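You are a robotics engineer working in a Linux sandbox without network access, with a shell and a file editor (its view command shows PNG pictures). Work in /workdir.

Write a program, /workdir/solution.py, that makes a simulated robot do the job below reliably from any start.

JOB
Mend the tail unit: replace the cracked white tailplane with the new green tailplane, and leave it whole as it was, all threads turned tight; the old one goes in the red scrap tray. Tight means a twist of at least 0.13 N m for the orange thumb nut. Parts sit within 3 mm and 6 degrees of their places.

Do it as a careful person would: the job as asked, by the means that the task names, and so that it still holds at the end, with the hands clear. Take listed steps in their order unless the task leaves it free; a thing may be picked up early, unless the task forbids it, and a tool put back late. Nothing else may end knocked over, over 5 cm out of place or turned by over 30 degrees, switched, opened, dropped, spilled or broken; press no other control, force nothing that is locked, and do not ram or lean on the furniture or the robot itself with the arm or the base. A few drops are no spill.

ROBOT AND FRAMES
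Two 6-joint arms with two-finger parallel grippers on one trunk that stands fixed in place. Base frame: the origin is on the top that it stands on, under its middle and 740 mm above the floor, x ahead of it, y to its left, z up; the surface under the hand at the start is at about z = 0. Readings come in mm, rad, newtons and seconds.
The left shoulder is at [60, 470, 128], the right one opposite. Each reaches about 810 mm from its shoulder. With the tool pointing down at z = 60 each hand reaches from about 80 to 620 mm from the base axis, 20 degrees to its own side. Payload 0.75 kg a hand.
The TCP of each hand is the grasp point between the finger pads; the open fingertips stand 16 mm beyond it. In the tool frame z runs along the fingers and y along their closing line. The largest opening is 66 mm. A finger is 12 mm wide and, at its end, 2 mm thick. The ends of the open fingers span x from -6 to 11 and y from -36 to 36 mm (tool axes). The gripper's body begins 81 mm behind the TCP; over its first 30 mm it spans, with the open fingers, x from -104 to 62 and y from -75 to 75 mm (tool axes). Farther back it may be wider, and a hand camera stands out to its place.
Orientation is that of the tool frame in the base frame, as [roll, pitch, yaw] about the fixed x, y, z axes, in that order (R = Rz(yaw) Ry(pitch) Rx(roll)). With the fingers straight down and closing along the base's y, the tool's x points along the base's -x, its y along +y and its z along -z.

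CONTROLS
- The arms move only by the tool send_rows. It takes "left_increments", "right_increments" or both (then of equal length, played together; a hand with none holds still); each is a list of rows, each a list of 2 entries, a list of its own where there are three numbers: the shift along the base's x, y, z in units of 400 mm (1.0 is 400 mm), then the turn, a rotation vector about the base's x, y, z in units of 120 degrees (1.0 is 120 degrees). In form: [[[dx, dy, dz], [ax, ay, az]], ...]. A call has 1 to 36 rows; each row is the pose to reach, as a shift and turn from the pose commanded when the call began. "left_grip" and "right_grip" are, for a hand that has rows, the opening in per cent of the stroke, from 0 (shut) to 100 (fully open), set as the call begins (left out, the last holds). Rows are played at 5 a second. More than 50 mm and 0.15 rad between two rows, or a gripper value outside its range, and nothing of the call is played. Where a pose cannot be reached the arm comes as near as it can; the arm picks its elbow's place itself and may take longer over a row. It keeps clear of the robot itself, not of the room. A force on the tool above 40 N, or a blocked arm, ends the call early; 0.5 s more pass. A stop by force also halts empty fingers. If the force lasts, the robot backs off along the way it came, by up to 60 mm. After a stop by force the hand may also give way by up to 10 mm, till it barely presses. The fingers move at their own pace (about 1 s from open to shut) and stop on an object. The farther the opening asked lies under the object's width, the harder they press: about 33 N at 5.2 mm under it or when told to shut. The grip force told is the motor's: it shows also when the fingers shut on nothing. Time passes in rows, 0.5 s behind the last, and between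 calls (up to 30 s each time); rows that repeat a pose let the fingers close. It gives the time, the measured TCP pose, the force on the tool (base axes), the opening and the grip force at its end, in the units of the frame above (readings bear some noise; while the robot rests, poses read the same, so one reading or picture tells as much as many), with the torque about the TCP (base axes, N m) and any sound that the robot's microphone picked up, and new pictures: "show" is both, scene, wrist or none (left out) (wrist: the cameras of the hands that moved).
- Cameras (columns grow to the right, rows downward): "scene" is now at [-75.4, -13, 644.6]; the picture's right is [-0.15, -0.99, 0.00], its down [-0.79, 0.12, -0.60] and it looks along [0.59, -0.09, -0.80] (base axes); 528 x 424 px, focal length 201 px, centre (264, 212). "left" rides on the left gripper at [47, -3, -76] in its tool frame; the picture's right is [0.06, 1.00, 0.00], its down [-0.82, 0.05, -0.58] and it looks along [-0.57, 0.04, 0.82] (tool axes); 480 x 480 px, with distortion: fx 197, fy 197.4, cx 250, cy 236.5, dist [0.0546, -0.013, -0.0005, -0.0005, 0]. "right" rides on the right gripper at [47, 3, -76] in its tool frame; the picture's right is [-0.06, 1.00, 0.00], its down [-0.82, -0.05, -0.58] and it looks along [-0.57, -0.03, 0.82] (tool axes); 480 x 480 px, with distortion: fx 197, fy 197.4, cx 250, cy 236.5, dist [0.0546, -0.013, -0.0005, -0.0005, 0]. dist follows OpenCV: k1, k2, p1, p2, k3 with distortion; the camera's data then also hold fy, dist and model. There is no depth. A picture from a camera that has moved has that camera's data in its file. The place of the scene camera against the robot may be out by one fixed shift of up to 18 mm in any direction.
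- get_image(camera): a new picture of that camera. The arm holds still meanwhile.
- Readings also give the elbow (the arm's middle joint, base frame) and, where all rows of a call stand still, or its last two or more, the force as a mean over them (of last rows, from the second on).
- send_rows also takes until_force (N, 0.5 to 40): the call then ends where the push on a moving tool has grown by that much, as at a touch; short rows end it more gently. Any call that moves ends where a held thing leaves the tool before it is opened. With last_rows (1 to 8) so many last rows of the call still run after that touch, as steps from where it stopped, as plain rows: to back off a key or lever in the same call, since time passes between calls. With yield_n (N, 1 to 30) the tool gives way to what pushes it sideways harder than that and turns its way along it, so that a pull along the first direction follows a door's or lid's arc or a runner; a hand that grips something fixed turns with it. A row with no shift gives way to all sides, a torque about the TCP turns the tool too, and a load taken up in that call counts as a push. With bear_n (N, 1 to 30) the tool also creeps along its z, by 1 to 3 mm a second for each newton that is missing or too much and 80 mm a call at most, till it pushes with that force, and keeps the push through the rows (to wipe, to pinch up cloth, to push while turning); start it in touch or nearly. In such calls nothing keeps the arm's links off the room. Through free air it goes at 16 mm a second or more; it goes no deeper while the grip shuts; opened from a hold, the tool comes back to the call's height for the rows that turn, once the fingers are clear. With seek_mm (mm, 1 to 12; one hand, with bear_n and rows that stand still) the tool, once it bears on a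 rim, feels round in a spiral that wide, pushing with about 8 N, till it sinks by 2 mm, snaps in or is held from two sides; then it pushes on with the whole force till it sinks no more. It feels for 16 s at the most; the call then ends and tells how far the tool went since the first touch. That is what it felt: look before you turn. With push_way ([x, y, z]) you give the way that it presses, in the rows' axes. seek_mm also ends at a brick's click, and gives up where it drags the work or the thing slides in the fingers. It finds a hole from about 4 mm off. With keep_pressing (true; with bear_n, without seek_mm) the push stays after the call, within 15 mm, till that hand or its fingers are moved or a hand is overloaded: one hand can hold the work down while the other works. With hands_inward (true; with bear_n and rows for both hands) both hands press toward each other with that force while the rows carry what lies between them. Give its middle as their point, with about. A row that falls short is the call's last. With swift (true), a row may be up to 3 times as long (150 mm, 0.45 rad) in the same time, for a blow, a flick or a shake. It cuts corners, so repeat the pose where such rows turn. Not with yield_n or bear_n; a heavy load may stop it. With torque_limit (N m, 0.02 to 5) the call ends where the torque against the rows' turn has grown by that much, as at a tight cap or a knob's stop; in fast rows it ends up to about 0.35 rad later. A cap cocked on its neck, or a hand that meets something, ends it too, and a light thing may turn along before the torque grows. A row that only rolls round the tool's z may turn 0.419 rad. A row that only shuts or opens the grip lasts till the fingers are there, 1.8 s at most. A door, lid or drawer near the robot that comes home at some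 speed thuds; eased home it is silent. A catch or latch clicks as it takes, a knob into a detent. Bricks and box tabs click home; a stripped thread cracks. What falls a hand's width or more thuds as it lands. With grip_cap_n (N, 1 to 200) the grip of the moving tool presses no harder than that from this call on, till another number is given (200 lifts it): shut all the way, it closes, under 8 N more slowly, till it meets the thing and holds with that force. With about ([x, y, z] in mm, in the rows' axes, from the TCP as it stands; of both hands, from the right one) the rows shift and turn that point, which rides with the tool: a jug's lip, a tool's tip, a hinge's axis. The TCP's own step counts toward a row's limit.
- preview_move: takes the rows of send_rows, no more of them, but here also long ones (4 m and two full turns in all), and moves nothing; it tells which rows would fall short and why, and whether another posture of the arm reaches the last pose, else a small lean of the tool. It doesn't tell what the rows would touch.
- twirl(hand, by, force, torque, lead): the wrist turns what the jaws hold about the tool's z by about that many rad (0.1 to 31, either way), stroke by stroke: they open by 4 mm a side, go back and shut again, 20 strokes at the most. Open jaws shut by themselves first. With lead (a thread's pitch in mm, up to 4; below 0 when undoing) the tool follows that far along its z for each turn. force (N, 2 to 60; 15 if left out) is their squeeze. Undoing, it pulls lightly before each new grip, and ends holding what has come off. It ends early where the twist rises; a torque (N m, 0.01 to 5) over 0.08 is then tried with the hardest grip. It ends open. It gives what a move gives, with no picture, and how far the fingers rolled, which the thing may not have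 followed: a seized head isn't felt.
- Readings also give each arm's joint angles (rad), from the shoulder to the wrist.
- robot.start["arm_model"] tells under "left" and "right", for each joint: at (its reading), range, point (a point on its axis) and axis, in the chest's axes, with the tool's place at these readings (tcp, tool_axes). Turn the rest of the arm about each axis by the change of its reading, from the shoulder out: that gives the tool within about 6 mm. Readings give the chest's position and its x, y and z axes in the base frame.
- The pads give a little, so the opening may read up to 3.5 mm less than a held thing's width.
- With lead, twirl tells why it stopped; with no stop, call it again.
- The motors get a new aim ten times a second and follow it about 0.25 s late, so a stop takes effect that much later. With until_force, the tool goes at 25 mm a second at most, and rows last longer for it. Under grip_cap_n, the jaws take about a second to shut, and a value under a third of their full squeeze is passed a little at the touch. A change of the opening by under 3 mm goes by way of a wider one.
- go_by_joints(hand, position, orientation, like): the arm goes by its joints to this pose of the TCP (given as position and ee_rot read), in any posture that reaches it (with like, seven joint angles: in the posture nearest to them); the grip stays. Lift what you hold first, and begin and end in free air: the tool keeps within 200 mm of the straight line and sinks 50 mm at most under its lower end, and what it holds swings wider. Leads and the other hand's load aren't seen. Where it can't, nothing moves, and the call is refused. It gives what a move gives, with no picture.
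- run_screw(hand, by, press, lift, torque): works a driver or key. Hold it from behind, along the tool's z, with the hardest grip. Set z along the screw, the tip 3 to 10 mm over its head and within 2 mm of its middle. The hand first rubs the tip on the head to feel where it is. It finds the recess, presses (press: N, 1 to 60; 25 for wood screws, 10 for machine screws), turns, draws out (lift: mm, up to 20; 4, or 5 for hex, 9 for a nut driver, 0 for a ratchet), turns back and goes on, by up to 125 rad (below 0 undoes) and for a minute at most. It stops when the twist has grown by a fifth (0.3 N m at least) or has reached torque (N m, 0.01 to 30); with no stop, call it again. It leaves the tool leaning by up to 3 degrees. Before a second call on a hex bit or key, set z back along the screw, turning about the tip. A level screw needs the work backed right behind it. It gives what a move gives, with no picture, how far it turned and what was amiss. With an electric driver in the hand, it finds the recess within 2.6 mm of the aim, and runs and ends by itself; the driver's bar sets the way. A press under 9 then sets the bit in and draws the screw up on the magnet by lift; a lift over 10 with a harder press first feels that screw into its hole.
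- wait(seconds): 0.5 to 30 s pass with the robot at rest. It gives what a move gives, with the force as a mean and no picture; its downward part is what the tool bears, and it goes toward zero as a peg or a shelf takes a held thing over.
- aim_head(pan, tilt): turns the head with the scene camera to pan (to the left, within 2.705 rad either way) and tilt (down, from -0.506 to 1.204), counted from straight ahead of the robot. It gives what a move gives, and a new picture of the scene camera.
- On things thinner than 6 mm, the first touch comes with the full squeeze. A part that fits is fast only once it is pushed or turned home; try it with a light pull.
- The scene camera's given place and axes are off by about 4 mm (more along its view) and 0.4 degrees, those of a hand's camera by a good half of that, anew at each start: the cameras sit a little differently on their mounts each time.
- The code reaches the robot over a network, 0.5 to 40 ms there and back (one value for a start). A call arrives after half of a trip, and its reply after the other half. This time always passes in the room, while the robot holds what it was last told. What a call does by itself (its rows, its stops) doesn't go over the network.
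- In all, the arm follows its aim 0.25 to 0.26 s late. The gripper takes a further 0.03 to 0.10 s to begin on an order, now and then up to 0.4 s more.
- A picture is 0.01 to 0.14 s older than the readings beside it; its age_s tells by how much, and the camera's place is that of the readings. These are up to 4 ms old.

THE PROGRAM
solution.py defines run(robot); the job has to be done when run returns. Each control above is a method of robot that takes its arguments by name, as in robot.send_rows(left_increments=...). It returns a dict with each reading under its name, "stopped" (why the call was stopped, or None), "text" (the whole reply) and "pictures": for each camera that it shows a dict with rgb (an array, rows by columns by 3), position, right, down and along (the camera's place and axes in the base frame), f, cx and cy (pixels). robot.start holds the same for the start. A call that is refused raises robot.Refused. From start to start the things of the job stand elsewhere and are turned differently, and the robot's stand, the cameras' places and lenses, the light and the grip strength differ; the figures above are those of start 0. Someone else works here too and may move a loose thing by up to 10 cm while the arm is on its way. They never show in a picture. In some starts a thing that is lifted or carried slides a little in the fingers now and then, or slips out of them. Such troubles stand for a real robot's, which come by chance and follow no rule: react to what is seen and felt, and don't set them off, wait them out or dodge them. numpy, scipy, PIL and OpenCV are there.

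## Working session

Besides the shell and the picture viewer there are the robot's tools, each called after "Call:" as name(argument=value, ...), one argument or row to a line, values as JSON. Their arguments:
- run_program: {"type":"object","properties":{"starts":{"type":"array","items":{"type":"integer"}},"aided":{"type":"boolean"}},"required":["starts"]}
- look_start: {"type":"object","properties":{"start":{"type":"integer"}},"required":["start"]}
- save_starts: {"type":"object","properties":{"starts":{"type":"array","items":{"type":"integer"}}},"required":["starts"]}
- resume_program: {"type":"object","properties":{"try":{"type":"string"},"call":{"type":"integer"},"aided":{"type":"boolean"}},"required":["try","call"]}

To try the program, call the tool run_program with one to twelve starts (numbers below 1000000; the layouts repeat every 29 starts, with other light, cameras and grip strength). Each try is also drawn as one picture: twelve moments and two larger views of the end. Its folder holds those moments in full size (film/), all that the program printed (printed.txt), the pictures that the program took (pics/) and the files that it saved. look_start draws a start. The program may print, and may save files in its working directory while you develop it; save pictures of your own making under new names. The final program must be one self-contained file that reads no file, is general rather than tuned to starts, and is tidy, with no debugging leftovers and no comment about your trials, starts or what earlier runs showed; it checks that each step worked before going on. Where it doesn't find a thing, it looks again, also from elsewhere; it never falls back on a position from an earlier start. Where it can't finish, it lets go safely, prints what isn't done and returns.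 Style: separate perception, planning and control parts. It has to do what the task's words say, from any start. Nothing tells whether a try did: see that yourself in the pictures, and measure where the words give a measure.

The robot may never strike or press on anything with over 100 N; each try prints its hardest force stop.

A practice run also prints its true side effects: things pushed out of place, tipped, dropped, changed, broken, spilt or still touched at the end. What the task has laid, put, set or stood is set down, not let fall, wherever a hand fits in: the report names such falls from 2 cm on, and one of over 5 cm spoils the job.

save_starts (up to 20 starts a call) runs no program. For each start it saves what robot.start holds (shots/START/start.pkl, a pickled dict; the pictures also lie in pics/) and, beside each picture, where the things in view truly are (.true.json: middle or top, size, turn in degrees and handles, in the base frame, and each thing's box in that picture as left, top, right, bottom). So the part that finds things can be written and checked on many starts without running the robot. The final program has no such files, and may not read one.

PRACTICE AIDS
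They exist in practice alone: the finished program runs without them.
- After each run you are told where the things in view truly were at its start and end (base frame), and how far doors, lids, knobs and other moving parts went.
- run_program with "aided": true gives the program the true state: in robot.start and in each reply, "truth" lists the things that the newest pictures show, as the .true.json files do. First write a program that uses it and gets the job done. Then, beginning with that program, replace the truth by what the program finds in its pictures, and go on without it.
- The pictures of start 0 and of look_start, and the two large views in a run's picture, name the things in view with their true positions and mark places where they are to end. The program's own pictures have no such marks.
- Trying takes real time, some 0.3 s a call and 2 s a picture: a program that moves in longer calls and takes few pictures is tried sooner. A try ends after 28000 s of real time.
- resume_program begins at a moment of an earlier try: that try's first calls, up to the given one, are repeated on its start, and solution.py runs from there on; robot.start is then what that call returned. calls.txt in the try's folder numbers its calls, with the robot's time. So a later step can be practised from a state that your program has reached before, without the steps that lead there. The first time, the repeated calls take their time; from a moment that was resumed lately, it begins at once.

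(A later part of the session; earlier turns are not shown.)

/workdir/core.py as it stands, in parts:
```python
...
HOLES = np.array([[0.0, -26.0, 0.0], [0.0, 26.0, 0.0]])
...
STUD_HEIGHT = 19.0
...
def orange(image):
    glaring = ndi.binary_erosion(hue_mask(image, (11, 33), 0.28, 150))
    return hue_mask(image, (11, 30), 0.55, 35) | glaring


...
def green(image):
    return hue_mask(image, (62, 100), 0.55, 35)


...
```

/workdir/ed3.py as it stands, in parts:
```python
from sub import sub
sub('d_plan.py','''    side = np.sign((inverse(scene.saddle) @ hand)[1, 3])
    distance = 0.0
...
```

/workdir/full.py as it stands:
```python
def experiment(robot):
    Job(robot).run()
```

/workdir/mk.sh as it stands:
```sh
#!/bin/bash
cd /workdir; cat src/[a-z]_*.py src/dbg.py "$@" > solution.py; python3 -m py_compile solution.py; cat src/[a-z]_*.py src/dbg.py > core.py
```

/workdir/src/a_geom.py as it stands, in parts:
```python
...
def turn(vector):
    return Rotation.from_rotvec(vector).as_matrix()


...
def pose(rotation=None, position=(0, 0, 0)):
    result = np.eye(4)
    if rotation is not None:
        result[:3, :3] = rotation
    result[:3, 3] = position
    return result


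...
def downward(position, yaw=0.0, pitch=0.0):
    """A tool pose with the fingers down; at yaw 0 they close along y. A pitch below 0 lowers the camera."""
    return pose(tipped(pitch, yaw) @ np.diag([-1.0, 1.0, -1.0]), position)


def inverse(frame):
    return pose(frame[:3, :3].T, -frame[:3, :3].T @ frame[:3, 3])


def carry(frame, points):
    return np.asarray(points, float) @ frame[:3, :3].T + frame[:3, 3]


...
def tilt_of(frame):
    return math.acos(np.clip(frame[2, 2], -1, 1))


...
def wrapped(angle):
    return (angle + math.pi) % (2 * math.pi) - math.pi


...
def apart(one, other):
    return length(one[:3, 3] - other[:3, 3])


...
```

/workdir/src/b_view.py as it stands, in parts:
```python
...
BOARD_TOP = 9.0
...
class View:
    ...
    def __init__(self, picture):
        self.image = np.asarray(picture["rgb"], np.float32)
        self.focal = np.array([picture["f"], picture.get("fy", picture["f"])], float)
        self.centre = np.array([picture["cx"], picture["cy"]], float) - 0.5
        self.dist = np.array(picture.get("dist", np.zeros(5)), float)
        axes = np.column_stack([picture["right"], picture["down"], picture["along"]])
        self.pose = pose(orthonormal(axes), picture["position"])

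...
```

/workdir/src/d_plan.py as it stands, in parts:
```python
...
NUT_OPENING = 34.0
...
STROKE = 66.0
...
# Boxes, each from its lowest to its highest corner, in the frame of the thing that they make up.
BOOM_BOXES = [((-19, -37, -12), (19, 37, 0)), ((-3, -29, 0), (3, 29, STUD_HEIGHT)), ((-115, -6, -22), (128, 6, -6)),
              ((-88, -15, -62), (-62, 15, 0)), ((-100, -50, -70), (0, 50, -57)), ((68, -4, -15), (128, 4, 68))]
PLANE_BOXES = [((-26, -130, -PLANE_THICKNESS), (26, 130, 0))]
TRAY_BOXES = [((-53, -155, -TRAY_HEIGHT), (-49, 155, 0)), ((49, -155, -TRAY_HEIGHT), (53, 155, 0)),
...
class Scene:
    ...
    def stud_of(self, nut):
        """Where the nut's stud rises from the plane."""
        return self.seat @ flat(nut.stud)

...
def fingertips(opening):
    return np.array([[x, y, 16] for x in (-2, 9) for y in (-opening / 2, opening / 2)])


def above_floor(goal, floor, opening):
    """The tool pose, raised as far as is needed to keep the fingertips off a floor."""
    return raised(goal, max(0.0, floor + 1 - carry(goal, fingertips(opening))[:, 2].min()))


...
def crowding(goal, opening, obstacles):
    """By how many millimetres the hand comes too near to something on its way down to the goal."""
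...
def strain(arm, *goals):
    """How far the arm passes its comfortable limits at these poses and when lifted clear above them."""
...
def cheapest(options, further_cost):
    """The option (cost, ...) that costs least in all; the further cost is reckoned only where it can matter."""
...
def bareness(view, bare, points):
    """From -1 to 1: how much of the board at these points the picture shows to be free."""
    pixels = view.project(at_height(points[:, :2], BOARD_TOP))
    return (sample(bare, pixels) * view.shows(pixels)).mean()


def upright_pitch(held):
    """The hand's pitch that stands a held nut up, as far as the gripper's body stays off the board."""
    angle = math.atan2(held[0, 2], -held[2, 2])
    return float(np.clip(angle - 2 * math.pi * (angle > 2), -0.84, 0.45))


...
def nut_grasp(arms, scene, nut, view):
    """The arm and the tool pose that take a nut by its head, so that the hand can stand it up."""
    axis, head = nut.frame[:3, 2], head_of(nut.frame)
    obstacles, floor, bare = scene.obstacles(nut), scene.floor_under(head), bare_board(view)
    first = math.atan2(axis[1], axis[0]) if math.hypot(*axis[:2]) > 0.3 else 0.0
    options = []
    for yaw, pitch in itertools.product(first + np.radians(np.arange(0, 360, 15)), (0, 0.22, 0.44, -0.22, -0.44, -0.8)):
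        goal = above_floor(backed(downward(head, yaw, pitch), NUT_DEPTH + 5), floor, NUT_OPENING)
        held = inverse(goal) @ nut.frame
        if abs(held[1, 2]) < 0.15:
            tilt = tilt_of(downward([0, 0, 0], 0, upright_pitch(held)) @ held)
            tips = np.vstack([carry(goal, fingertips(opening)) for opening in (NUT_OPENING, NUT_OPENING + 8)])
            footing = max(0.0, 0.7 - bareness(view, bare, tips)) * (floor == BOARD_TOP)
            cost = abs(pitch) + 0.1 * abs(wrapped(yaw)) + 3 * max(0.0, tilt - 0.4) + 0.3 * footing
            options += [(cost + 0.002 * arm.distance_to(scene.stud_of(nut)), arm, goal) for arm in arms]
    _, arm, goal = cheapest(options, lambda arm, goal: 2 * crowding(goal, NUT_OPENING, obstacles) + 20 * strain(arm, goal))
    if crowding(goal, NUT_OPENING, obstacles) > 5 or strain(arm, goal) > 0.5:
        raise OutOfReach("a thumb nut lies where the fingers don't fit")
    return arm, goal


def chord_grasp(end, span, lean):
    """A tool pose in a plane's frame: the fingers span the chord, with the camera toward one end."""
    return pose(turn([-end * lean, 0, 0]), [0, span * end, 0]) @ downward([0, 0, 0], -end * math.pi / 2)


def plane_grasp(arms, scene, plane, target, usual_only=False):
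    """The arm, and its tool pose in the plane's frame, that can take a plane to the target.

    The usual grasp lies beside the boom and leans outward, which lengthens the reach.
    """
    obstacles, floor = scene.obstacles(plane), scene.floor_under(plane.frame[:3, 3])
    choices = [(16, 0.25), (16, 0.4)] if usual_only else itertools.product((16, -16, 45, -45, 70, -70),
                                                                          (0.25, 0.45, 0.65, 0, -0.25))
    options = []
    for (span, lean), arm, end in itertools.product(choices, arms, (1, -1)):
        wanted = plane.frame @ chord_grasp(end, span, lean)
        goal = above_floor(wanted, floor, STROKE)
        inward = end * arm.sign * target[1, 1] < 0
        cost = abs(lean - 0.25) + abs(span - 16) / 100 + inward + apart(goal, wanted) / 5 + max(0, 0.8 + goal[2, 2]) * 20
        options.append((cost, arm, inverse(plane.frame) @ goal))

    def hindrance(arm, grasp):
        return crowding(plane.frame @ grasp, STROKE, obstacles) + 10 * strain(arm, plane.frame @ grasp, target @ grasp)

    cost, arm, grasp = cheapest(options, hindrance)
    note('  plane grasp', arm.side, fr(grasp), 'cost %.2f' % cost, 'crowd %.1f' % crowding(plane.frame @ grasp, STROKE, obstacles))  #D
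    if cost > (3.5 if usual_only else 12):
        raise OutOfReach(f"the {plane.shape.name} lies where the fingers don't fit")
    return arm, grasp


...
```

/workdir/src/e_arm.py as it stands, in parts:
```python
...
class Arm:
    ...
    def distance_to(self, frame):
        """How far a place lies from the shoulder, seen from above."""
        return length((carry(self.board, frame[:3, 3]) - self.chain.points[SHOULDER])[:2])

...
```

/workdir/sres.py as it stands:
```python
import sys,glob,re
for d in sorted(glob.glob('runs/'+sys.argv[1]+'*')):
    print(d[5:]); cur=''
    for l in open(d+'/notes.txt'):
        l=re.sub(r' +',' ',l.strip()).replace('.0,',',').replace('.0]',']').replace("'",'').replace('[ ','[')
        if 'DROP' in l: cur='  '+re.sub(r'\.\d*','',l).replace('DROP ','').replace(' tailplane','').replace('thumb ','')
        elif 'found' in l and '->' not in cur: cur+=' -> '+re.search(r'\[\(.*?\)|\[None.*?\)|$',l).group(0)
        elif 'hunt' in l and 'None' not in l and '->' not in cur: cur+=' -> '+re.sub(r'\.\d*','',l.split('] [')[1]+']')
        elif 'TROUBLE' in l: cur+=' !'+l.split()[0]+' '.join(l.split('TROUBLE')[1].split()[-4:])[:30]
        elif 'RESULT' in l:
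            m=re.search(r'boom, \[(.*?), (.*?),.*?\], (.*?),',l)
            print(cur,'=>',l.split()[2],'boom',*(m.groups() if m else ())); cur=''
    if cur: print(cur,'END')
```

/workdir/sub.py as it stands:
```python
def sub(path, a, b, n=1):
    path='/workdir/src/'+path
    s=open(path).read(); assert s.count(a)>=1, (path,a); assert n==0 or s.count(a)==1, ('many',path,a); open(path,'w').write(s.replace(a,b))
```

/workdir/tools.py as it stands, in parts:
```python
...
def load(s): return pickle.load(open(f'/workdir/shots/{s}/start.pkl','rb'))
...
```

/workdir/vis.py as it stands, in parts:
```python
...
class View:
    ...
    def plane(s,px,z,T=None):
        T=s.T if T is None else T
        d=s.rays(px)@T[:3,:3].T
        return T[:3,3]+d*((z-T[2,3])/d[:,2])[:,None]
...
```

Call:
run_program(
  starts=[32,33,38,42,43,44],
  aided=true,
)

```text
start 32: the program ran to its end; ended at 435 s after 155 calls; force stops 0; side effects: tail old was dropped, not set down; picture: runs/032_start32/film.png
truly, at the start (base frame, mm): new green tailplane middle [395.0, 200.0, 33.0], turned -90.0 degrees; orange thumb nut middle [320.0, -24.0, 93.0], turned -90.0 degrees; orange thumb nut middle [320.0, -76.0, 93.0], turned -90.0 degrees; cracked white tailplane middle [320.0, -50.0, 82.0], turned -90.0 degrees; tail scrap top [415.0, -285.0, 13.0], turned -90.0 degrees; tail boom middle [326.0, -50.0, 78.0], turned -90.0 degrees; tail repair board middle [340.0, -50.0, 15.0], turned -90.0 degrees; red scrap tray middle [415.0, -285.0, 24.0], turned -90.0 degrees; tail leaflet middle [598.0, -34.0, 133.0], turned -92.0 degrees
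truly, at the end (base frame, mm): new green tailplane middle [395.0, 200.0, 33.0], turned -90.0 degrees; orange thumb nut middle [305.0, -339.0, 16.0], turned -155.0 degrees; orange thumb nut middle [305.0, -269.0, 16.0], turned -157.0 degrees; cracked white tailplane middle [364.0, -115.0, 69.0], turned -117.0 degrees; tail scrap top [415.0, -285.0, 13.0], turned -90.0 degrees; tail boom middle [327.0, -52.0, 78.0], turned -91.0 degrees; tail repair board middle [340.0, -50.0, 15.0], turned -90.0 degrees; red scrap tray middle [415.0, -285.0, 24.0], turned -90.0 degrees; tail leaflet middle [598.0, -34.0, 133.0], turned -92.0 degrees

start 33: the program ran to its end; ended at 410 s after 171 calls; force stops 0; side effects: none; picture: runs/032_start33/film.png
truly, at the start (base frame, mm): new green tailplane middle [395.0, 300.0, 33.0], turned -90.0 degrees; orange thumb nut middle [320.0, 76.0, 93.0], turned -90.0 degrees; orange thumb nut middle [320.0, 24.0, 93.0], turned -90.0 degrees; cracked white tailplane middle [320.0, 50.0, 82.0], turned -90.0 degrees; tail scrap top [415.0, -185.0, 13.0], turned -90.0 degrees; red scrap tray middle [415.0, -185.0, 24.0], turned -90.0 degrees; tail boom middle [326.0, 50.0, 78.0], turned -90.0 degrees; tail repair board middle [340.0, 50.0, 15.0], turned -90.0 degrees; tail leaflet middle [599.0, 86.0, 133.0], turned -90.0 degrees
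truly, at the end (base frame, mm): new green tailplane middle [395.0, 300.0, 33.0], turned -90.0 degrees; orange thumb nut middle [306.0, 342.0, 16.0], turned -42.0 degrees; orange thumb nut middle [306.0, 271.0, 16.0], turned -49.0 degrees; cracked white tailplane middle [407.0, -202.0, 17.0], turned -90.0 degrees; tail scrap top [415.0, -185.0, 13.0], turned -90.0 degrees; red scrap tray middle [415.0, -185.0, 24.0], turned -90.0 degrees; tail repair board middle [340.0, 50.0, 15.0], turned -90.0 degrees; tail boom middle [328.0, 56.0, 78.0], turned -87.0 degrees; tail leaflet middle [599.0, 86.0, 133.0], turned -90.0 degrees

start 38: the program ran to its end; ended at 1105 s after 445 calls; force stops 0; side effects: none; picture: runs/032_start38/film.png
truly, at the start (base frame, mm): new green tailplane middle [295.0, 250.0, 33.0], turned -90.0 degrees; orange thumb nut middle [220.0, 26.0, 93.0], turned -90.0 degrees; orange thumb nut middle [220.0, -26.0, 93.0], turned -90.0 degrees; cracked white tailplane middle [220.0, 0.0, 82.0], turned -90.0 degrees; tail scrap top [315.0, -235.0, 13.0], turned -90.0 degrees; red scrap tray middle [315.0, -235.0, 24.0], turned -90.0 degrees; tail leaflet middle [510.0, 32.0, 133.0], turned -91.0 degrees; tail boom middle [226.0, 0.0, 78.0], turned -90.0 degrees; tail repair board middle [240.0, 0.0, 15.0], turned -90.0 degrees
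truly, at the end (base frame, mm): new green tailplane middle [386.0, 271.0, 11.0], turned -86.0 degrees; orange thumb nut middle [205.0, 220.0, 16.0], turned -32.0 degrees; orange thumb nut middle [206.0, -221.0, 16.0], turned 160.0 degrees; cracked white tailplane middle [315.0, -235.0, 17.0], turned -89.0 degrees; tail scrap top [315.0, -235.0, 13.0], turned -90.0 degrees; red scrap tray middle [315.0, -235.0, 24.0], turned -90.0 degrees; tail leaflet middle [510.0, 32.0, 133.0], turned -91.0 degrees; tail boom middle [228.0, 2.0, 78.0], turned -90.0 degrees; tail repair board middle [240.0, 0.0, 15.0], turned -90.0 degrees; blue cloth middle [284.0, 716.0, 22.0], its own corners [[184.0, 746.0, 5.0], [220.0, 629.0, 5.0], [374.0, 641.0, 41.0], [309.0, 807.0, 5.0]], 32% lying open

start 42: the program ran to its end; ended at 1335 s after 659 calls; force stops 0; side effects: none; picture: runs/032_start42/film.png
truly, at the start (base frame, mm): new green tailplane middle [345.0, 300.0, 33.0], turned -90.0 degrees; orange thumb nut middle [270.0, 76.0, 93.0], turned -90.0 degrees; orange thumb nut middle [270.0, 24.0, 93.0], turned -90.0 degrees; cracked white tailplane middle [270.0, 50.0, 82.0], turned -90.0 degrees; tail scrap top [365.0, -185.0, 13.0], turned -90.0 degrees; red scrap tray middle [365.0, -185.0, 24.0], turned -90.0 degrees; tail boom middle [276.0, 50.0, 78.0], turned -90.0 degrees; tail repair board middle [290.0, 50.0, 15.0], turned -90.0 degrees; tail leaflet middle [553.0, 39.0, 133.0], turned -87.0 degrees
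truly, at the end (base frame, mm): new green tailplane middle [271.0, 54.0, 83.0], turned -88.0 degrees; orange thumb nut middle [286.0, 81.0, 93.0], turned -24.0 degrees; orange thumb nut middle [256.0, 270.0, 16.0], turned -68.0 degrees; cracked white tailplane middle [364.0, -186.0, 17.0], turned -90.0 degrees; tail scrap top [365.0, -185.0, 13.0], turned -90.0 degrees; tail boom middle [277.0, 54.0, 78.0], turned -88.0 degrees; tail repair board middle [290.0, 50.0, 15.0], turned -90.0 degrees; red scrap tray middle [365.0, -185.0, 24.0], turned -90.0 degrees; tail leaflet middle [553.0, 39.0, 133.0], turned -87.0 degrees

start 43: the program ran to its end; ended at 485 s after 231 calls; force stops 0; side effects: tail old is still touched; picture: runs/032_start43/film.png
truly, at the start (base frame, mm): new green tailplane middle [345.0, 250.0, 33.0], turned -90.0 degrees; orange thumb nut middle [270.0, 26.0, 93.0], turned -90.0 degrees; orange thumb nut middle [270.0, -26.0, 93.0], turned -90.0 degrees; cracked white tailplane middle [270.0, 0.0, 82.0], turned -90.0 degrees; tail scrap top [365.0, -235.0, 13.0], turned -90.0 degrees; tail boom middle [276.0, 0.0, 78.0], turned -90.0 degrees; red scrap tray middle [365.0, -235.0, 24.0], turned -90.0 degrees; tail repair board middle [290.0, 0.0, 15.0], turned -90.0 degrees; tail leaflet middle [556.0, -58.0, 133.0], turned -90.0 degrees
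truly, at the end (base frame, mm): new green tailplane middle [345.0, 250.0, 33.0], turned -90.0 degrees; orange thumb nut middle [255.0, 220.0, 16.0], turned -28.0 degrees; orange thumb nut middle [255.0, -218.0, 16.0], turned -156.0 degrees; cracked white tailplane middle [352.0, -242.0, 17.0], turned -93.0 degrees; tail scrap top [374.0, -237.0, 13.0], turned -90.0 degrees; red scrap tray middle [374.0, -237.0, 24.0], turned -90.0 degrees; tail leaflet middle [556.0, -58.0, 133.0], turned -90.0 degrees; tail repair board middle [290.0, 0.0, 15.0], turned -90.0 degrees; tail boom middle [277.0, 0.0, 78.0], turned -90.0 degrees

start 44: the program ran to its end; ended at 1293 s after 625 calls; force stops 0; side effects: none; picture: runs/032_start44/film.png
truly, at the start (base frame, mm): new green tailplane middle [345.0, 250.0, 33.0], turned -90.0 degrees; orange thumb nut middle [270.0, 26.0, 93.0], turned -90.0 degrees; orange thumb nut middle [270.0, -26.0, 93.0], turned -90.0 degrees; cracked white tailplane middle [270.0, 0.0, 82.0], turned -90.0 degrees; tail scrap top [365.0, -235.0, 13.0], turned -90.0 degrees; red scrap tray middle [365.0, -235.0, 24.0], turned -90.0 degrees; tail boom middle [276.0, 0.0, 78.0], turned -90.0 degrees; tail repair board middle [290.0, 0.0, 15.0], turned -90.0 degrees; tail leaflet middle [554.0, 45.0, 133.0], turned -89.0 degrees
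truly, at the end (base frame, mm): new green tailplane middle [277.0, -42.0, 83.0], turned -88.0 degrees; orange thumb nut middle [256.0, -219.0, 16.0], turned 68.0 degrees; cracked white tailplane middle [372.0, -233.0, 17.0], turned -90.0 degrees; tail scrap top [370.0, -234.0, 13.0], turned -90.0 degrees; tail repair board middle [290.0, 0.0, 15.0], turned -90.0 degrees; tail boom middle [283.0, -42.0, 78.0], turned -87.0 degrees; tail leaflet middle [554.0, 45.0, 133.0], turned -89.0 degrees; red scrap tray middle [370.0, -234.0, 24.0], turned -90.0 degrees
```

```bash
cd /workdir; python3 sres.py 032 | cut -c1-420
```

```text
032_start32
  [105] white [-3 -41 170 ] -> [([24, -65, 69], -117, 110) ![113]the fingers dont fit ![120]the fingers dont fit ![127]the fingers dont fit ![134]the fingers dont fit ![141]the fingers dont fit ![148]the fingers dont fit ![155]the fingers dont fit => False boom -13 -2 -91
032_start33
  [120] white [-6 -25 170 ] -> [([9, -58, 62], -109, 45) => True boom -12 6 -87
 ![158]now the measured one END
032_start38
  [167] white [16 -88 170 ] -> [([58, -106, 45], -73, 13) => True boom -12 2 -90
  [202] white [16 -88 170 ] -> [([59, -101, 45], -69, 14) => True boom -12 2 -90
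  [236] white [-7 -27 170 ] -> [([49, -85, 48], -77, 166) => True boom -12 2 -90
  [273] green [-18 0 162] -> [([27, 10, 75], -91, 5) => True boom -12 2 -90
  [311] green [55 249 108] -> [([54, 251, 33], -91, 0) => True boom -12 2 -90
  [335] green [55 249 110] -> [([146, 271, 11], -86, 165) ![351]not between the fingers ![365]not between the fingers ![383]not between the fingers ![404]the fingers dont fit ![417]not between the fingers ![431]not between the fingers ![445]not between the fingers => False boom -12 2 -90
032_start42
  [113] white [-18 0 170 ] -> [([30, 32, 67], -99, 26) => True boom -13 4 -88
  [158] white [16 -87 170 ] -> [([55, -98, 45], -72, 13) => True boom -13 4 -88
  [190] white [-18 1 170 ] -> [([28, -14, 71], -88, 17) => True boom -13 4 -88
  [230] green [31 171 170 ] -> [([23, 179, 25], -63, 30) => True boom -13 4 -88
  [265] green [-11 29 170 ] -> [([17, 63, 63], -76, 38) => True boom -13 4 -88
  [309] green [55 249 134] -> [([55, 253, 33], -91, 0) => True boom -13 4 -88
  [354] nut [-35 220 126] -> -83 185 23 ] => True boom -13 4 -88
  [471] nut [-15 90 170 ] -> -6 81 96 ] => True boom -13 4 -88
  [524] nut [-3 -22 148] -> 6 -11 96 ] ![544]the fingers dont fit ![549]the fingers dont fit => True boom -13 4 -88
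  [620] nut [-5 29 143] -> 2 32 96 ] ![629]the fingers dont fit ![634]the fingers dont fit ![639]the fingers dont fit ![644]the fingers dont fit ![649]the fingers dont fit ![654]the fingers dont fit ![659]the fingers dont fit => False boom -13 4 -88
032_start43
  [109] white [65 -211 170 ] -> [([87, -223, 17], -93, 180) => True boom -14 0 -90
 ![130]not between the fingers ![147]not between the fingers ![164]not between the fingers ![181]not between the fingers ![198]not between the fingers ![215]not between the fingers ![232]not between the fingers END
032_start44
  [129] white [-4 -40 170 ] -> [([2, -78, 48], -111, 163) => True boom -8 -42 -87
  [164] white [-11 -21 170 ] -> [([33, -4, 61], 89, 23) => True boom -8 -42 -87
  [208] white [-19 -3 154] -> [([-47, 14, 63], -98, 48) ![231]not between the fingers => True boom -7 -42 -87
  [271] green [-12 19 170 ] -> [([-46, 29, 59], -97, 45) => True boom -7 -42 -87
  [310] green [55 249 55] -> [([53, 252, 33], -91, 0) => True boom -7 -42 -87
  [334] green [31 168 170 ] -> [([-44, 168, 20], -63, 14) => True boom -7 -42 -87
  [407] nut [-35 -220 157] -> -33 -215 23 ] => True boom -7 -42 -87
  [445] nut [-12 64 170 ] -> -7 62 100 ] => True boom -7 -42 -87
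  [497] nut [-35 -220 134] -> -29 -124 23 ] => True boom -7 -42 -87
  [553] nut [-14 78 170 ] -> -19 82 100 ] ![570]not between the fingers ![577]where it was expected ![585]where it was expected ![595]where it was expected ![605]where it was expected ![615]where it was expected ![625]where it was expected => False boom -7 -42 -87
```

```bash
cd /workdir && f(){ awk -v a=$2 -v b=$3 '{n=substr($1,2)+0} n>=a&&n<=b' runs/$1/notes.txt | sed 's/  */ /g;s/np.float32//g;s/\.0,/,/g' | cut -c1-170; }; f 032_start38 343 365; echo; f 032_start44 556 586; echo; f 032_start44 129 150
```

```text
[343] rough green tailplane True [122.5 280. 36. ] [ -0. -0. -175.] 0.92
[343] early [107.62 238.57 61.94] [-97.71 -56.68 138.25] 0.78 [([146, 271, 11.0], -86, 165), ([146, 271, 11.0], -86, 165)]
[344] rough green tailplane True [147.5 270. 16. ] [ -0. -0. -175.] 0.98
[344] early [147.11 270.65 14.48] [ -24.31 0.89 -174.39] 1.00 [([146, 271, 11.0], -86, 165), ([146, 271, 11.0], -86, 165)]
[345] rough green tailplane True [145. 275. 16.] [ -0. -0. -175.] 1.00
[345] found [147.17 270.64 14.31] [ -24.14 0.69 -174.5 ] 1.00 [([146, 271, 11.0], -86, 165), ([146, 271, 11.0], -86, 165)]
[345] plane grasp left [ 5.26 -45.33 18.69] [-127.28 -127.28 -0. ] cost 4.74 crowd 0.0
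[346] see green l [147.18 270.76 14.31] [ -24.1 0.7 -174.4] d [ 0. 0.1 -0. ] share 1.00 ([146, 271, 11.0], -86, 165)
[346] plane grasp left [ 5.26 -45.34 18.68] [-127.28 -127.28 -0. ] cost 4.74 crowd 0.0
[348] see green l [147.19 270.83 14.3 ] [ -24.1 0.7 -174.5] d [ 0. 0.1 -0. ] share 1.00 ([146, 271, 11.0], -86, 165)
[351] picked l at [144.01 315.46 34.86] tilt [-15.48 0.03] yaw 94.0 miss [ 0.22 0.27 -0.36] [-0.09 0.07 0.06] F [0.7, -1.2, -0.1] Mz 0.03 w 0.0 None t 774.5
[351] TROUBLE the green tailplane is not between the fingers 
[358] rough green tailplane True [147.5 270. 16. ] [ -0. -0. -175.] 0.98
[358] early [147.29 270.37 14.3 ] [ -24.36 0.88 -174.43] 1.00 [([146, 271, 11.0], -86, 165), ([146, 271, 11.0], -86, 165)]
[359] rough green tailplane True [147.5 270. 16. ] [ -0. -0. -175.] 0.98
[359] early [147.27 270.47 14.35] [ -24.48 0.8 -174.43] 1.00 [([146, 271, 11.0], -86, 165), ([146, 271, 11.0], -86, 165)]
[360] rough green tailplane True [122.5 280. 36. ] [ -0. -0. -175.] 0.94
[360] found [147.33 270.61 14.01] [ -23.61 0.71 -174.59] 1.00 [([146, 271, 11.0], -86, 165), ([146, 271, 11.0], -86, 165)]
[360] plane grasp left [ 5.18 -45.33 18.85] [-127.28 -127.28 -0. ] cost 4.77 crowd 0.0
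[361] see green l [147.26 270.76 14.03] [ -23.6 0.7 -174.5] d [-0.1 0.1 0. ] share 0.99 ([146, 271, 11.0], -86, 165)
[361] plane grasp left [ 5.17 -45.34 18.82] [-127.28 -127.28 -0. ] cost 4.76 crowd 0.0
[363] see green l [147.2 270.83 14.05] [ -23.6 0.7 -174.5] d [-0.1 0.1 0. ] share 1.00 ([146, 271, 11.0], -86, 165)
[365] picked l at [143.04 314.98 32.35] tilt [-15.31 0.1 ] yaw 93.9 miss [1.19 0.75 2. ] [-0.12 -0.1 0.14] F [0.8, -0.5, 1.7] Mz 0.0 w 0.0 None t 817.3
[365] TROUBLE the green tailplane is not between the fingers 

[559] hunt [-14.24 78.49 88.39] [-19.57 82.44 100.5 ] [-54.26 19.75 131. ] 0.03725086
[560] spot [-20.27 79.84 100.5 ] [-61.68 10.88 148.9 ] [(0.02)] ([-14, 78, 81.0], 23, 8)
[560] nut grasp left [-16.94 78.63 105.46] yaw -20 lean [ 0. 0. -1.]
[562] spot [-17.88 79.46 100. ] [0. 0. 0.] [(0.017)] ([-14, 78, 81.0], 23, 8)
[562] nut grasp left [-17.44 78.45 103.5 ] yaw -0 lean [ 0. 0. -1.]
[565] spot [-21.93 79.82 100.5 ] [-57.99 15.54 140. ] [(0.021)] ([-14, 78, 81.0], 23, 8)
[565] nut grasp left [-18.86 78.05 105.46] yaw -30 lean [ 0. 0. -1.]
[568] spot [-17.79 80.21 100. ] [0. 0. 0.] [(0.015)] ([-14, 78, 81.0], 23, 8)
[570] picked l at [-16.94 80.65 103.13] tilt [ 0.05 -0.01] yaw -29.8 miss [-0.85 -0.44 0.37] [ 0.01 0.05 -0.23] F [1.2, -1.4, 3.6] Mz 0.01 w 0.0 None t 1185.0
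[570] TROUBLE the thumb nut is not between the fingers 
[577] spot None [] ([-1, 108, 16.0], -45, 180)
[577] see nut l None share 0.00 alt 0.00 0.00 ([-1, 108, 16.0], -45, 180)
[577] TROUBLE the thumb nut is not where it was expected 
[582] hunt [ -7.07 107.79 33.82] [ -1.47 110.36 23.5 ] [-27.41 39.15 66.18] 0.015854152
[583] spot [ -2.24 107.18 23. ] [0. 0. 0.] [(0.007)] ([-1, 108, 16.0], -45, 180)
[583] nut grasp left [ -2.18 107.26 26.5 ] yaw 75 lean [ 0. 0. -1.]
[585] spot None [] ([-1, 108, 16.0], -45, 180)
[585] see nut l None share 0.00 alt 0.00 0.00 ([-1, 108, 16.0], -45, 180)
[585] TROUBLE the thumb nut is not where it was expected 

[129] DROP white tailplane [ -4.14 -40.49 170. ]
[135] rough white tailplane True [ 7.5 -75. 36. ] [ 0. 0. 155.] 1.03
[135] early [ -11.76 -121.68 27.68] [-19.29 -60.56 152.86] 0.78 [([2, -78, 48.0], -111, 163), ([2, -78, 48.0], -111, 163)]
[136] rough white tailplane True [ 15. -12.5 16. ] [ 0. 0. -15.] 1.04
[136] early [ 1.79 -80.21 51.49] [ 0.17 -23.07 158.33] 0.97 [([2, -78, 48.0], -111, 163), ([2, -78, 48.0], -111, 163)]
[137] rough white tailplane True [ 7.5 -82.5 36. ] [ 0. 0. -30.] 1.03
[137] found [ 1.77 -80.18 51.38] [ -0.03 -23.03 158.32] 0.98 [([2, -78, 48.0], -111, 163), ([2, -78, 48.0], -111, 163)]
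[137] plane grasp right [ 0. -16. 0.] [119.66 119.66 -15.04] cost 2.41 crowd 2.1
[138] see white r [ 1.73 -80.04 51.42] [ -0. -23. 158.3] d [-0. 0.1 0. ] share 0.98 ([2, -78, 48.0], -111, 163)
[138] plane grasp right [ 0. -16. 0.] [119.66 119.66 -15.04] cost 2.37 crowd 2.1
[140] see white r [ 1.68 -79.98 51.44] [ -0. -23. 158.3] d [-0.1 0.1 0. ] share 0.97 ([2, -78, 48.0], -111, 163)
[143] picked r at [ 6.97 -64.39 57.16] tilt [ 7.87 28.29] yaw 70.1 miss [ 0.13 -1.21 -1.31] [-0.25 0.35 0.02] F [-1.4, -0.4, -0.3] Mz 0.02 w 50.7 None t 307.0
[143] load white r UNLOCATED [ 1.45 -79.42 51.97] [ 4.1 -23.4 158. ] d [-0.2 0.6 0.5] share 0.84 alt 0.84 0.84 ([2, -78, 48.0], -111, 163)
[143] way out [ 0.07 -13.43 -0. ]
[145] load white r UNLOCATED [ -0.28 -96.02 80.71] [ 4.8 2.1 160.3] d [0.2 1.1 4.6] share 0.96 alt 0.21 0.96 ([-1, -95, 77.0], -110, 176)
[147] load white r UNLOCATED [ 74.73 -232.19 180.99] [ 5.5 -34.9 -176.1] d [0.1 3.4 6.9] share 0.75 alt 0.26 0.75 ([73, -231, 179.0], -90, 157)
[148] load white r UNLOCATED [ 75.43 -234.77 65.44] [ -1.2 0.6 179.8] d [-0.4 -0.2 0. ] share 0.84 alt 0.84 0.85 ([76, -230, 66.0], -89, 180)
[148] see tray r UNLOCATED None share 0.00 alt 0.00 0.00 ([75, -235, 24.0], -90, 0)
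[149] laid r at [ 75.07 -222.19 32.86] tilt [-3.29 45.28] yaw 91.8 miss [ 0.03 1.05 -14.46] [ 0.17 0.53 -0.1 ] F [-0.4, 0.2, 4.5] Mz 0.01 w 50.9 None t 321.5
```

```bash
cd /workdir && f(){ awk -v a=$2 -v b=$3 '{n=substr($1,2)+0} n>=a&&n<=b' runs/$1/notes.txt | sed 's/  */ /g;s/np.float32//g;s/\.0,/,/g' | cut -c1-170; }; f 032_start42 528 560; echo; f 032_start42 626 634; cat last.py | head -30
```

```text
[533] hunt [ -7.27 -20.48 115.52] None 0.06261173
[535] hunt [-38.32 280.79 32.21] None None
[535] hunt [ -9.75 1.68 119.36] None 0.06379113
[539] hunt [-45.06 277.07 39.31] None None
[540] hunt [ -0.77 -21.3 79.59] None 0.062258117
[540] hunt [-41.09 299.8 -8.15] None None
[542] hunt [ -2.87 -15.99 101.94] None 0.06025922
[543] hunt [12.94 38.91 38.65] [ 6.4 -11.51 96.5 ] [ 0. 90. 0.] 0.05034288
[544] spot [ -2.24 -13.36 100.5 ] [ 50.5 23.55 -121.91] [(0.042)] ([0, -11, 93.0], -102, 0)
[544] TROUBLE a thumb nut lies where the fingers don't fit 
[549] spot [ -2.28 -13.28 100.5 ] [ 50.5 23.55 -121.91] [(0.035)] ([0, -11, 93.0], -102, 0)
[549] TROUBLE a thumb nut lies where the fingers don't fit 
[554] spot [ -6.01 -10.52 96.5 ] [-127.28 0. 127.28] [(0.034)] ([0, -11, 93.0], -102, 0)
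[554] nut grasp left [ -4.63 -10.52 104.19] yaw 180 lean [ 0.43 -0. -0.9 ]
[557] spot [ 0.03 -10.74 86. ] [ 0. 180. 0.] [(0.015)] ([0, -11, 93.0], -102, 0)
[557] nut grasp left [ -3.47 -9.8 102.33] yaw 165 lean [ 0.41 -0.11 -0.9 ]
[560] spot [ 0. -10.85 86. ] [ 0. 180. 0.] [(0.015)] ([0, -11, 93.0], -102, 0)

[628] hunt [-37.2 214.84 33.18] None None
[628] hunt [-14.08 41.79 124.92] [ 2.97 32.49 96.5 ] [-15.69 89. 15.69] 0.056410667
[629] spot [ -6.05 33.42 100.5 ] [-54.26 19.75 131. ] [(0.04)] ([-4, 31, 93.0], -24, 0)
[629] TROUBLE a thumb nut lies where the fingers don't fit 
[634] spot [ -5.88 33.46 100.5 ] [-54.26 19.75 131. ] [(0.043)] ([-4, 31, 93.0], -24, 0)
[634] TROUBLE a thumb nut lies where the fingers don't fit 
import sys
from data import *
ims=[]
for a in sys.argv[1:]:
    run,_,idx=a.partition(':'); L=pickle.load(open('runs/'+run+'/log.pkl','rb'))
    for i in ([int(x) for x in idx.split(',')] if idx else [max(k+1 for k,e in enumerate(L) if e[2].get('pictures'))]):
        for c,p in (L[i-1][2].get('pictures') or {}).items():
            im=np.ascontiguousarray(p['rgb'] if c=='scene' else p['rgb'][::-1,::-1]); cv2.putText(im,'%s %d %s'%(run,i,c),(4,16),0,0.55,(255,255,0),2); ims.append(im)
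sheet(ims,min(3,len(ims)),'tmp/s.png')
```

```bash
cd /workdir && cat > t48.py <<'EOF'
from data import *
L=pickle.load(open('runs/032_start42/log.pkl','rb')); ims=[]
for i in (533,543,544,557,628,629):
    for c,p in L[i-1][2]['pictures'].items():
        if c=='scene': continue
        im=np.float32(p['rgb']); m=orange(im); lab,n=ndi.label(m); sz=np.bincount(lab.ravel())[1:]
        g=ndi.binary_dilation(green(im),iterations=6)
        k=max(range(n),key=lambda k:(g&(lab==k+1)).sum()); cy,cx=map(int,ndi.center_of_mass(lab==k+1)); r=max(22,int(sz[k]**.5))
        a=np.uint8(im[cy-r:cy+r,cx-r:cx+r]); b=a.copy(); b[m[cy-r:cy+r,cx-r:cx+r]]=(255,0,255)
        ims.append(np.vstack([cv2.resize(x,(200,200),interpolation=cv2.INTER_NEAREST) for x in (a,b)]))
cv2.imwrite('tmp/s.png',np.hstack(ims)[...,::-1])
EOF
python3 t48.py
```

```text
(no output)
```

View /workdir/tmp/s.png

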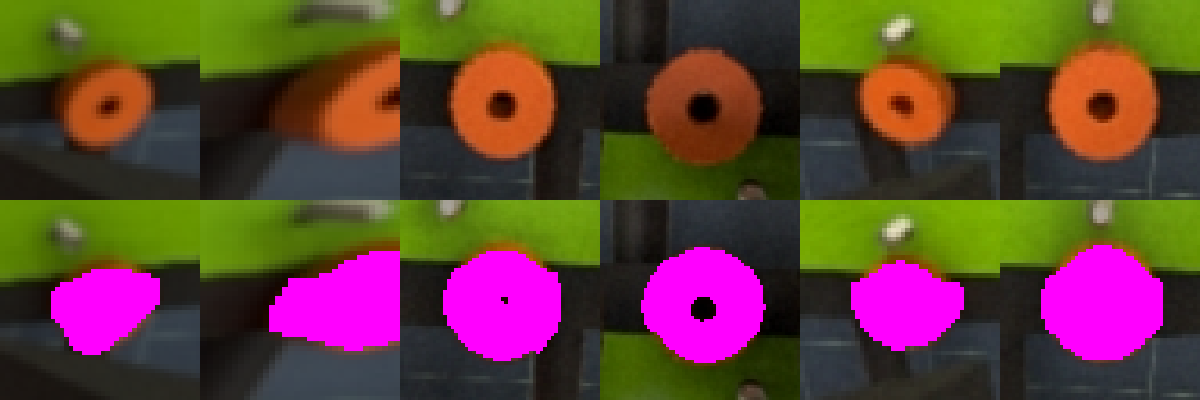

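```bash
cd /workdir && cat > ed6.py <<'EOF'
from sub import sub
sub('d_plan.py','''BOOM_BOXES = [((-19, -37, -12), (19, 37, 0)), ((-3, -29, 0), (3, 29, STUD_HEIGHT)), ((-115, -6, -22), (128, 6, -6)),
              ((-88, -15, -62), (-62, 15, 0)), ((-100, -50, -70), (0, 50, -57)), ((68, -4, -15), (128, 4, 68))]
''','''BOOM_BOXES = [((-19, -37, -12), (19, 37, 0)), ((-115, -6, -22), (128, 6, -6)), ((68, -4, -15), (128, 4, 68)),
              ((-88, -15, -62), (-62, 15, 0)), ((-100, -50, -70), (0, 50, -57))]
BOOM_BOXES += [(hole + [-3, -3, 0], hole + [3, 3, STUD_HEIGHT]) for hole in HOLES]
''')
sub('d_plan.py','''        if abs(held[1, 2]) < 0.15:
            tilt = tilt_of(downward([0, 0, 0], 0, upright_pitch(held)) @ held)
            tips = np.vstack([carry(goal, fingertips(opening)) for opening in (NUT_OPENING, NUT_OPENING + 8)])
            footing = max(0.0, 0.7 - bareness(view, bare, tips)) * (floor == BOARD_TOP)
            cost = abs(pitch) + 0.1 * abs(wrapped(yaw)) + 3 * max(0.0, tilt - 0.4) + 0.3 * footing
            options += [(cost + 0.002 * arm.distance_to(scene.stud_of(nut)), arm, goal) for arm in arms]
    _, arm, goal = cheapest(options, lambda arm, goal: 2 * crowding(goal, NUT_OPENING, obstacles) + 20 * strain(arm, goal))
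''','''        tilt = tilt_of(downward([0, 0, 0], 0, upright_pitch(held)) @ held)
        tips = np.vstack([carry(goal, fingertips(opening)) for opening in (NUT_OPENING, NUT_OPENING + 8)])
        footing = max(0.0, 0.7 - bareness(view, bare, tips)) * (floor == BOARD_TOP)
        askew = abs(held[1, 2]) > 0.15
        cost = abs(pitch) + 0.1 * abs(wrapped(yaw)) + 3 * max(0.0, tilt - 0.4) + 0.3 * footing + 3 * askew
        options += [(cost + 0.002 * arm.distance_to(scene.stud_of(nut)), arm, goal) for arm in arms]

    def hindrance(arm, goal):
        return 2 * crowding(goal, NUT_OPENING, obstacles) + 20 * strain(arm, goal)

    _, arm, goal = cheapest(options, hindrance)
''')
sub('d_plan.py','''def chord_grasp(end, span, lean):
    """A tool pose in a plane's frame: the fingers span the chord, with the camera toward one end."""
    return pose(turn([-end * lean, 0, 0]), [0, span * end, 0]) @ downward([0, 0, 0], -end * math.pi / 2)
''','''def chord_grasp(end, span, lean, roll):
    """A tool pose in a plane's frame: the fingers span the chord, with the camera toward one end."""
    rotation = turn([0, roll, 0]) @ turn([-end * lean, 0, 0])
    return pose(rotation, [0, span * end, 0]) @ downward([0, 0, 0], -end * math.pi / 2)
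''')
sub('d_plan.py','''    choices = [(16, 0.25), (16, 0.4)] if usual_only else itertools.product((16, -16, 45, -45, 70, -70),
                                                                          (0.25, 0.45, 0.65, 0, -0.25))
    options = []
    for (span, lean), arm, end in itertools.product(choices, arms, (1, -1)):
        wanted = plane.frame @ chord_grasp(end, span, lean)
        goal = above_floor(wanted, floor, STROKE)
        inward = end * arm.sign * target[1, 1] < 0
        cost = abs(lean - 0.25) + abs(span - 16) / 100 + inward + apart(goal, wanted) / 5 + max(0, 0.8 + goal[2, 2]) * 20
        options.append((cost, arm, inverse(plane.frame) @ goal))
''','''    levelling = float(np.clip(math.atan2(plane.frame[2, 0], plane.frame[2, 2]), -0.6, 0.6))
    choices = [(16,), (0.25, 0.4), (0,)]
    if not usual_only:
        choices = [(16, -16, 45, -45, 70, -70), (0.25, 0.45, 0.65, 0, -0.25), {0, round(levelling, 1)}]
    options = []
    for arm, end, span, lean, roll in itertools.product(arms, (1, -1), *choices):
        wanted = plane.frame @ chord_grasp(end, span, lean, roll)
        goal = above_floor(wanted, floor, STROKE)
        inward = end * arm.sign * target[1, 1] < 0
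        cost = abs(lean - 0.25) + abs(span - 16) / 100 + 3 * abs(roll) + inward
        cost += apart(goal, wanted) / 5 + 20 * max(0, 0.8 + goal[2, 2])
        options.append((cost, arm, inverse(plane.frame) @ goal))
''')
EOF
python3 ed6.py && ./mk.sh full.py && grep -n "BOARD_HALF + 10" src/*.py
```

```text
src/d_plan.py:104:        return BOARD_TOP if (np.abs(point[:2]) < BOARD_HALF + 10).all() else 0.0
```

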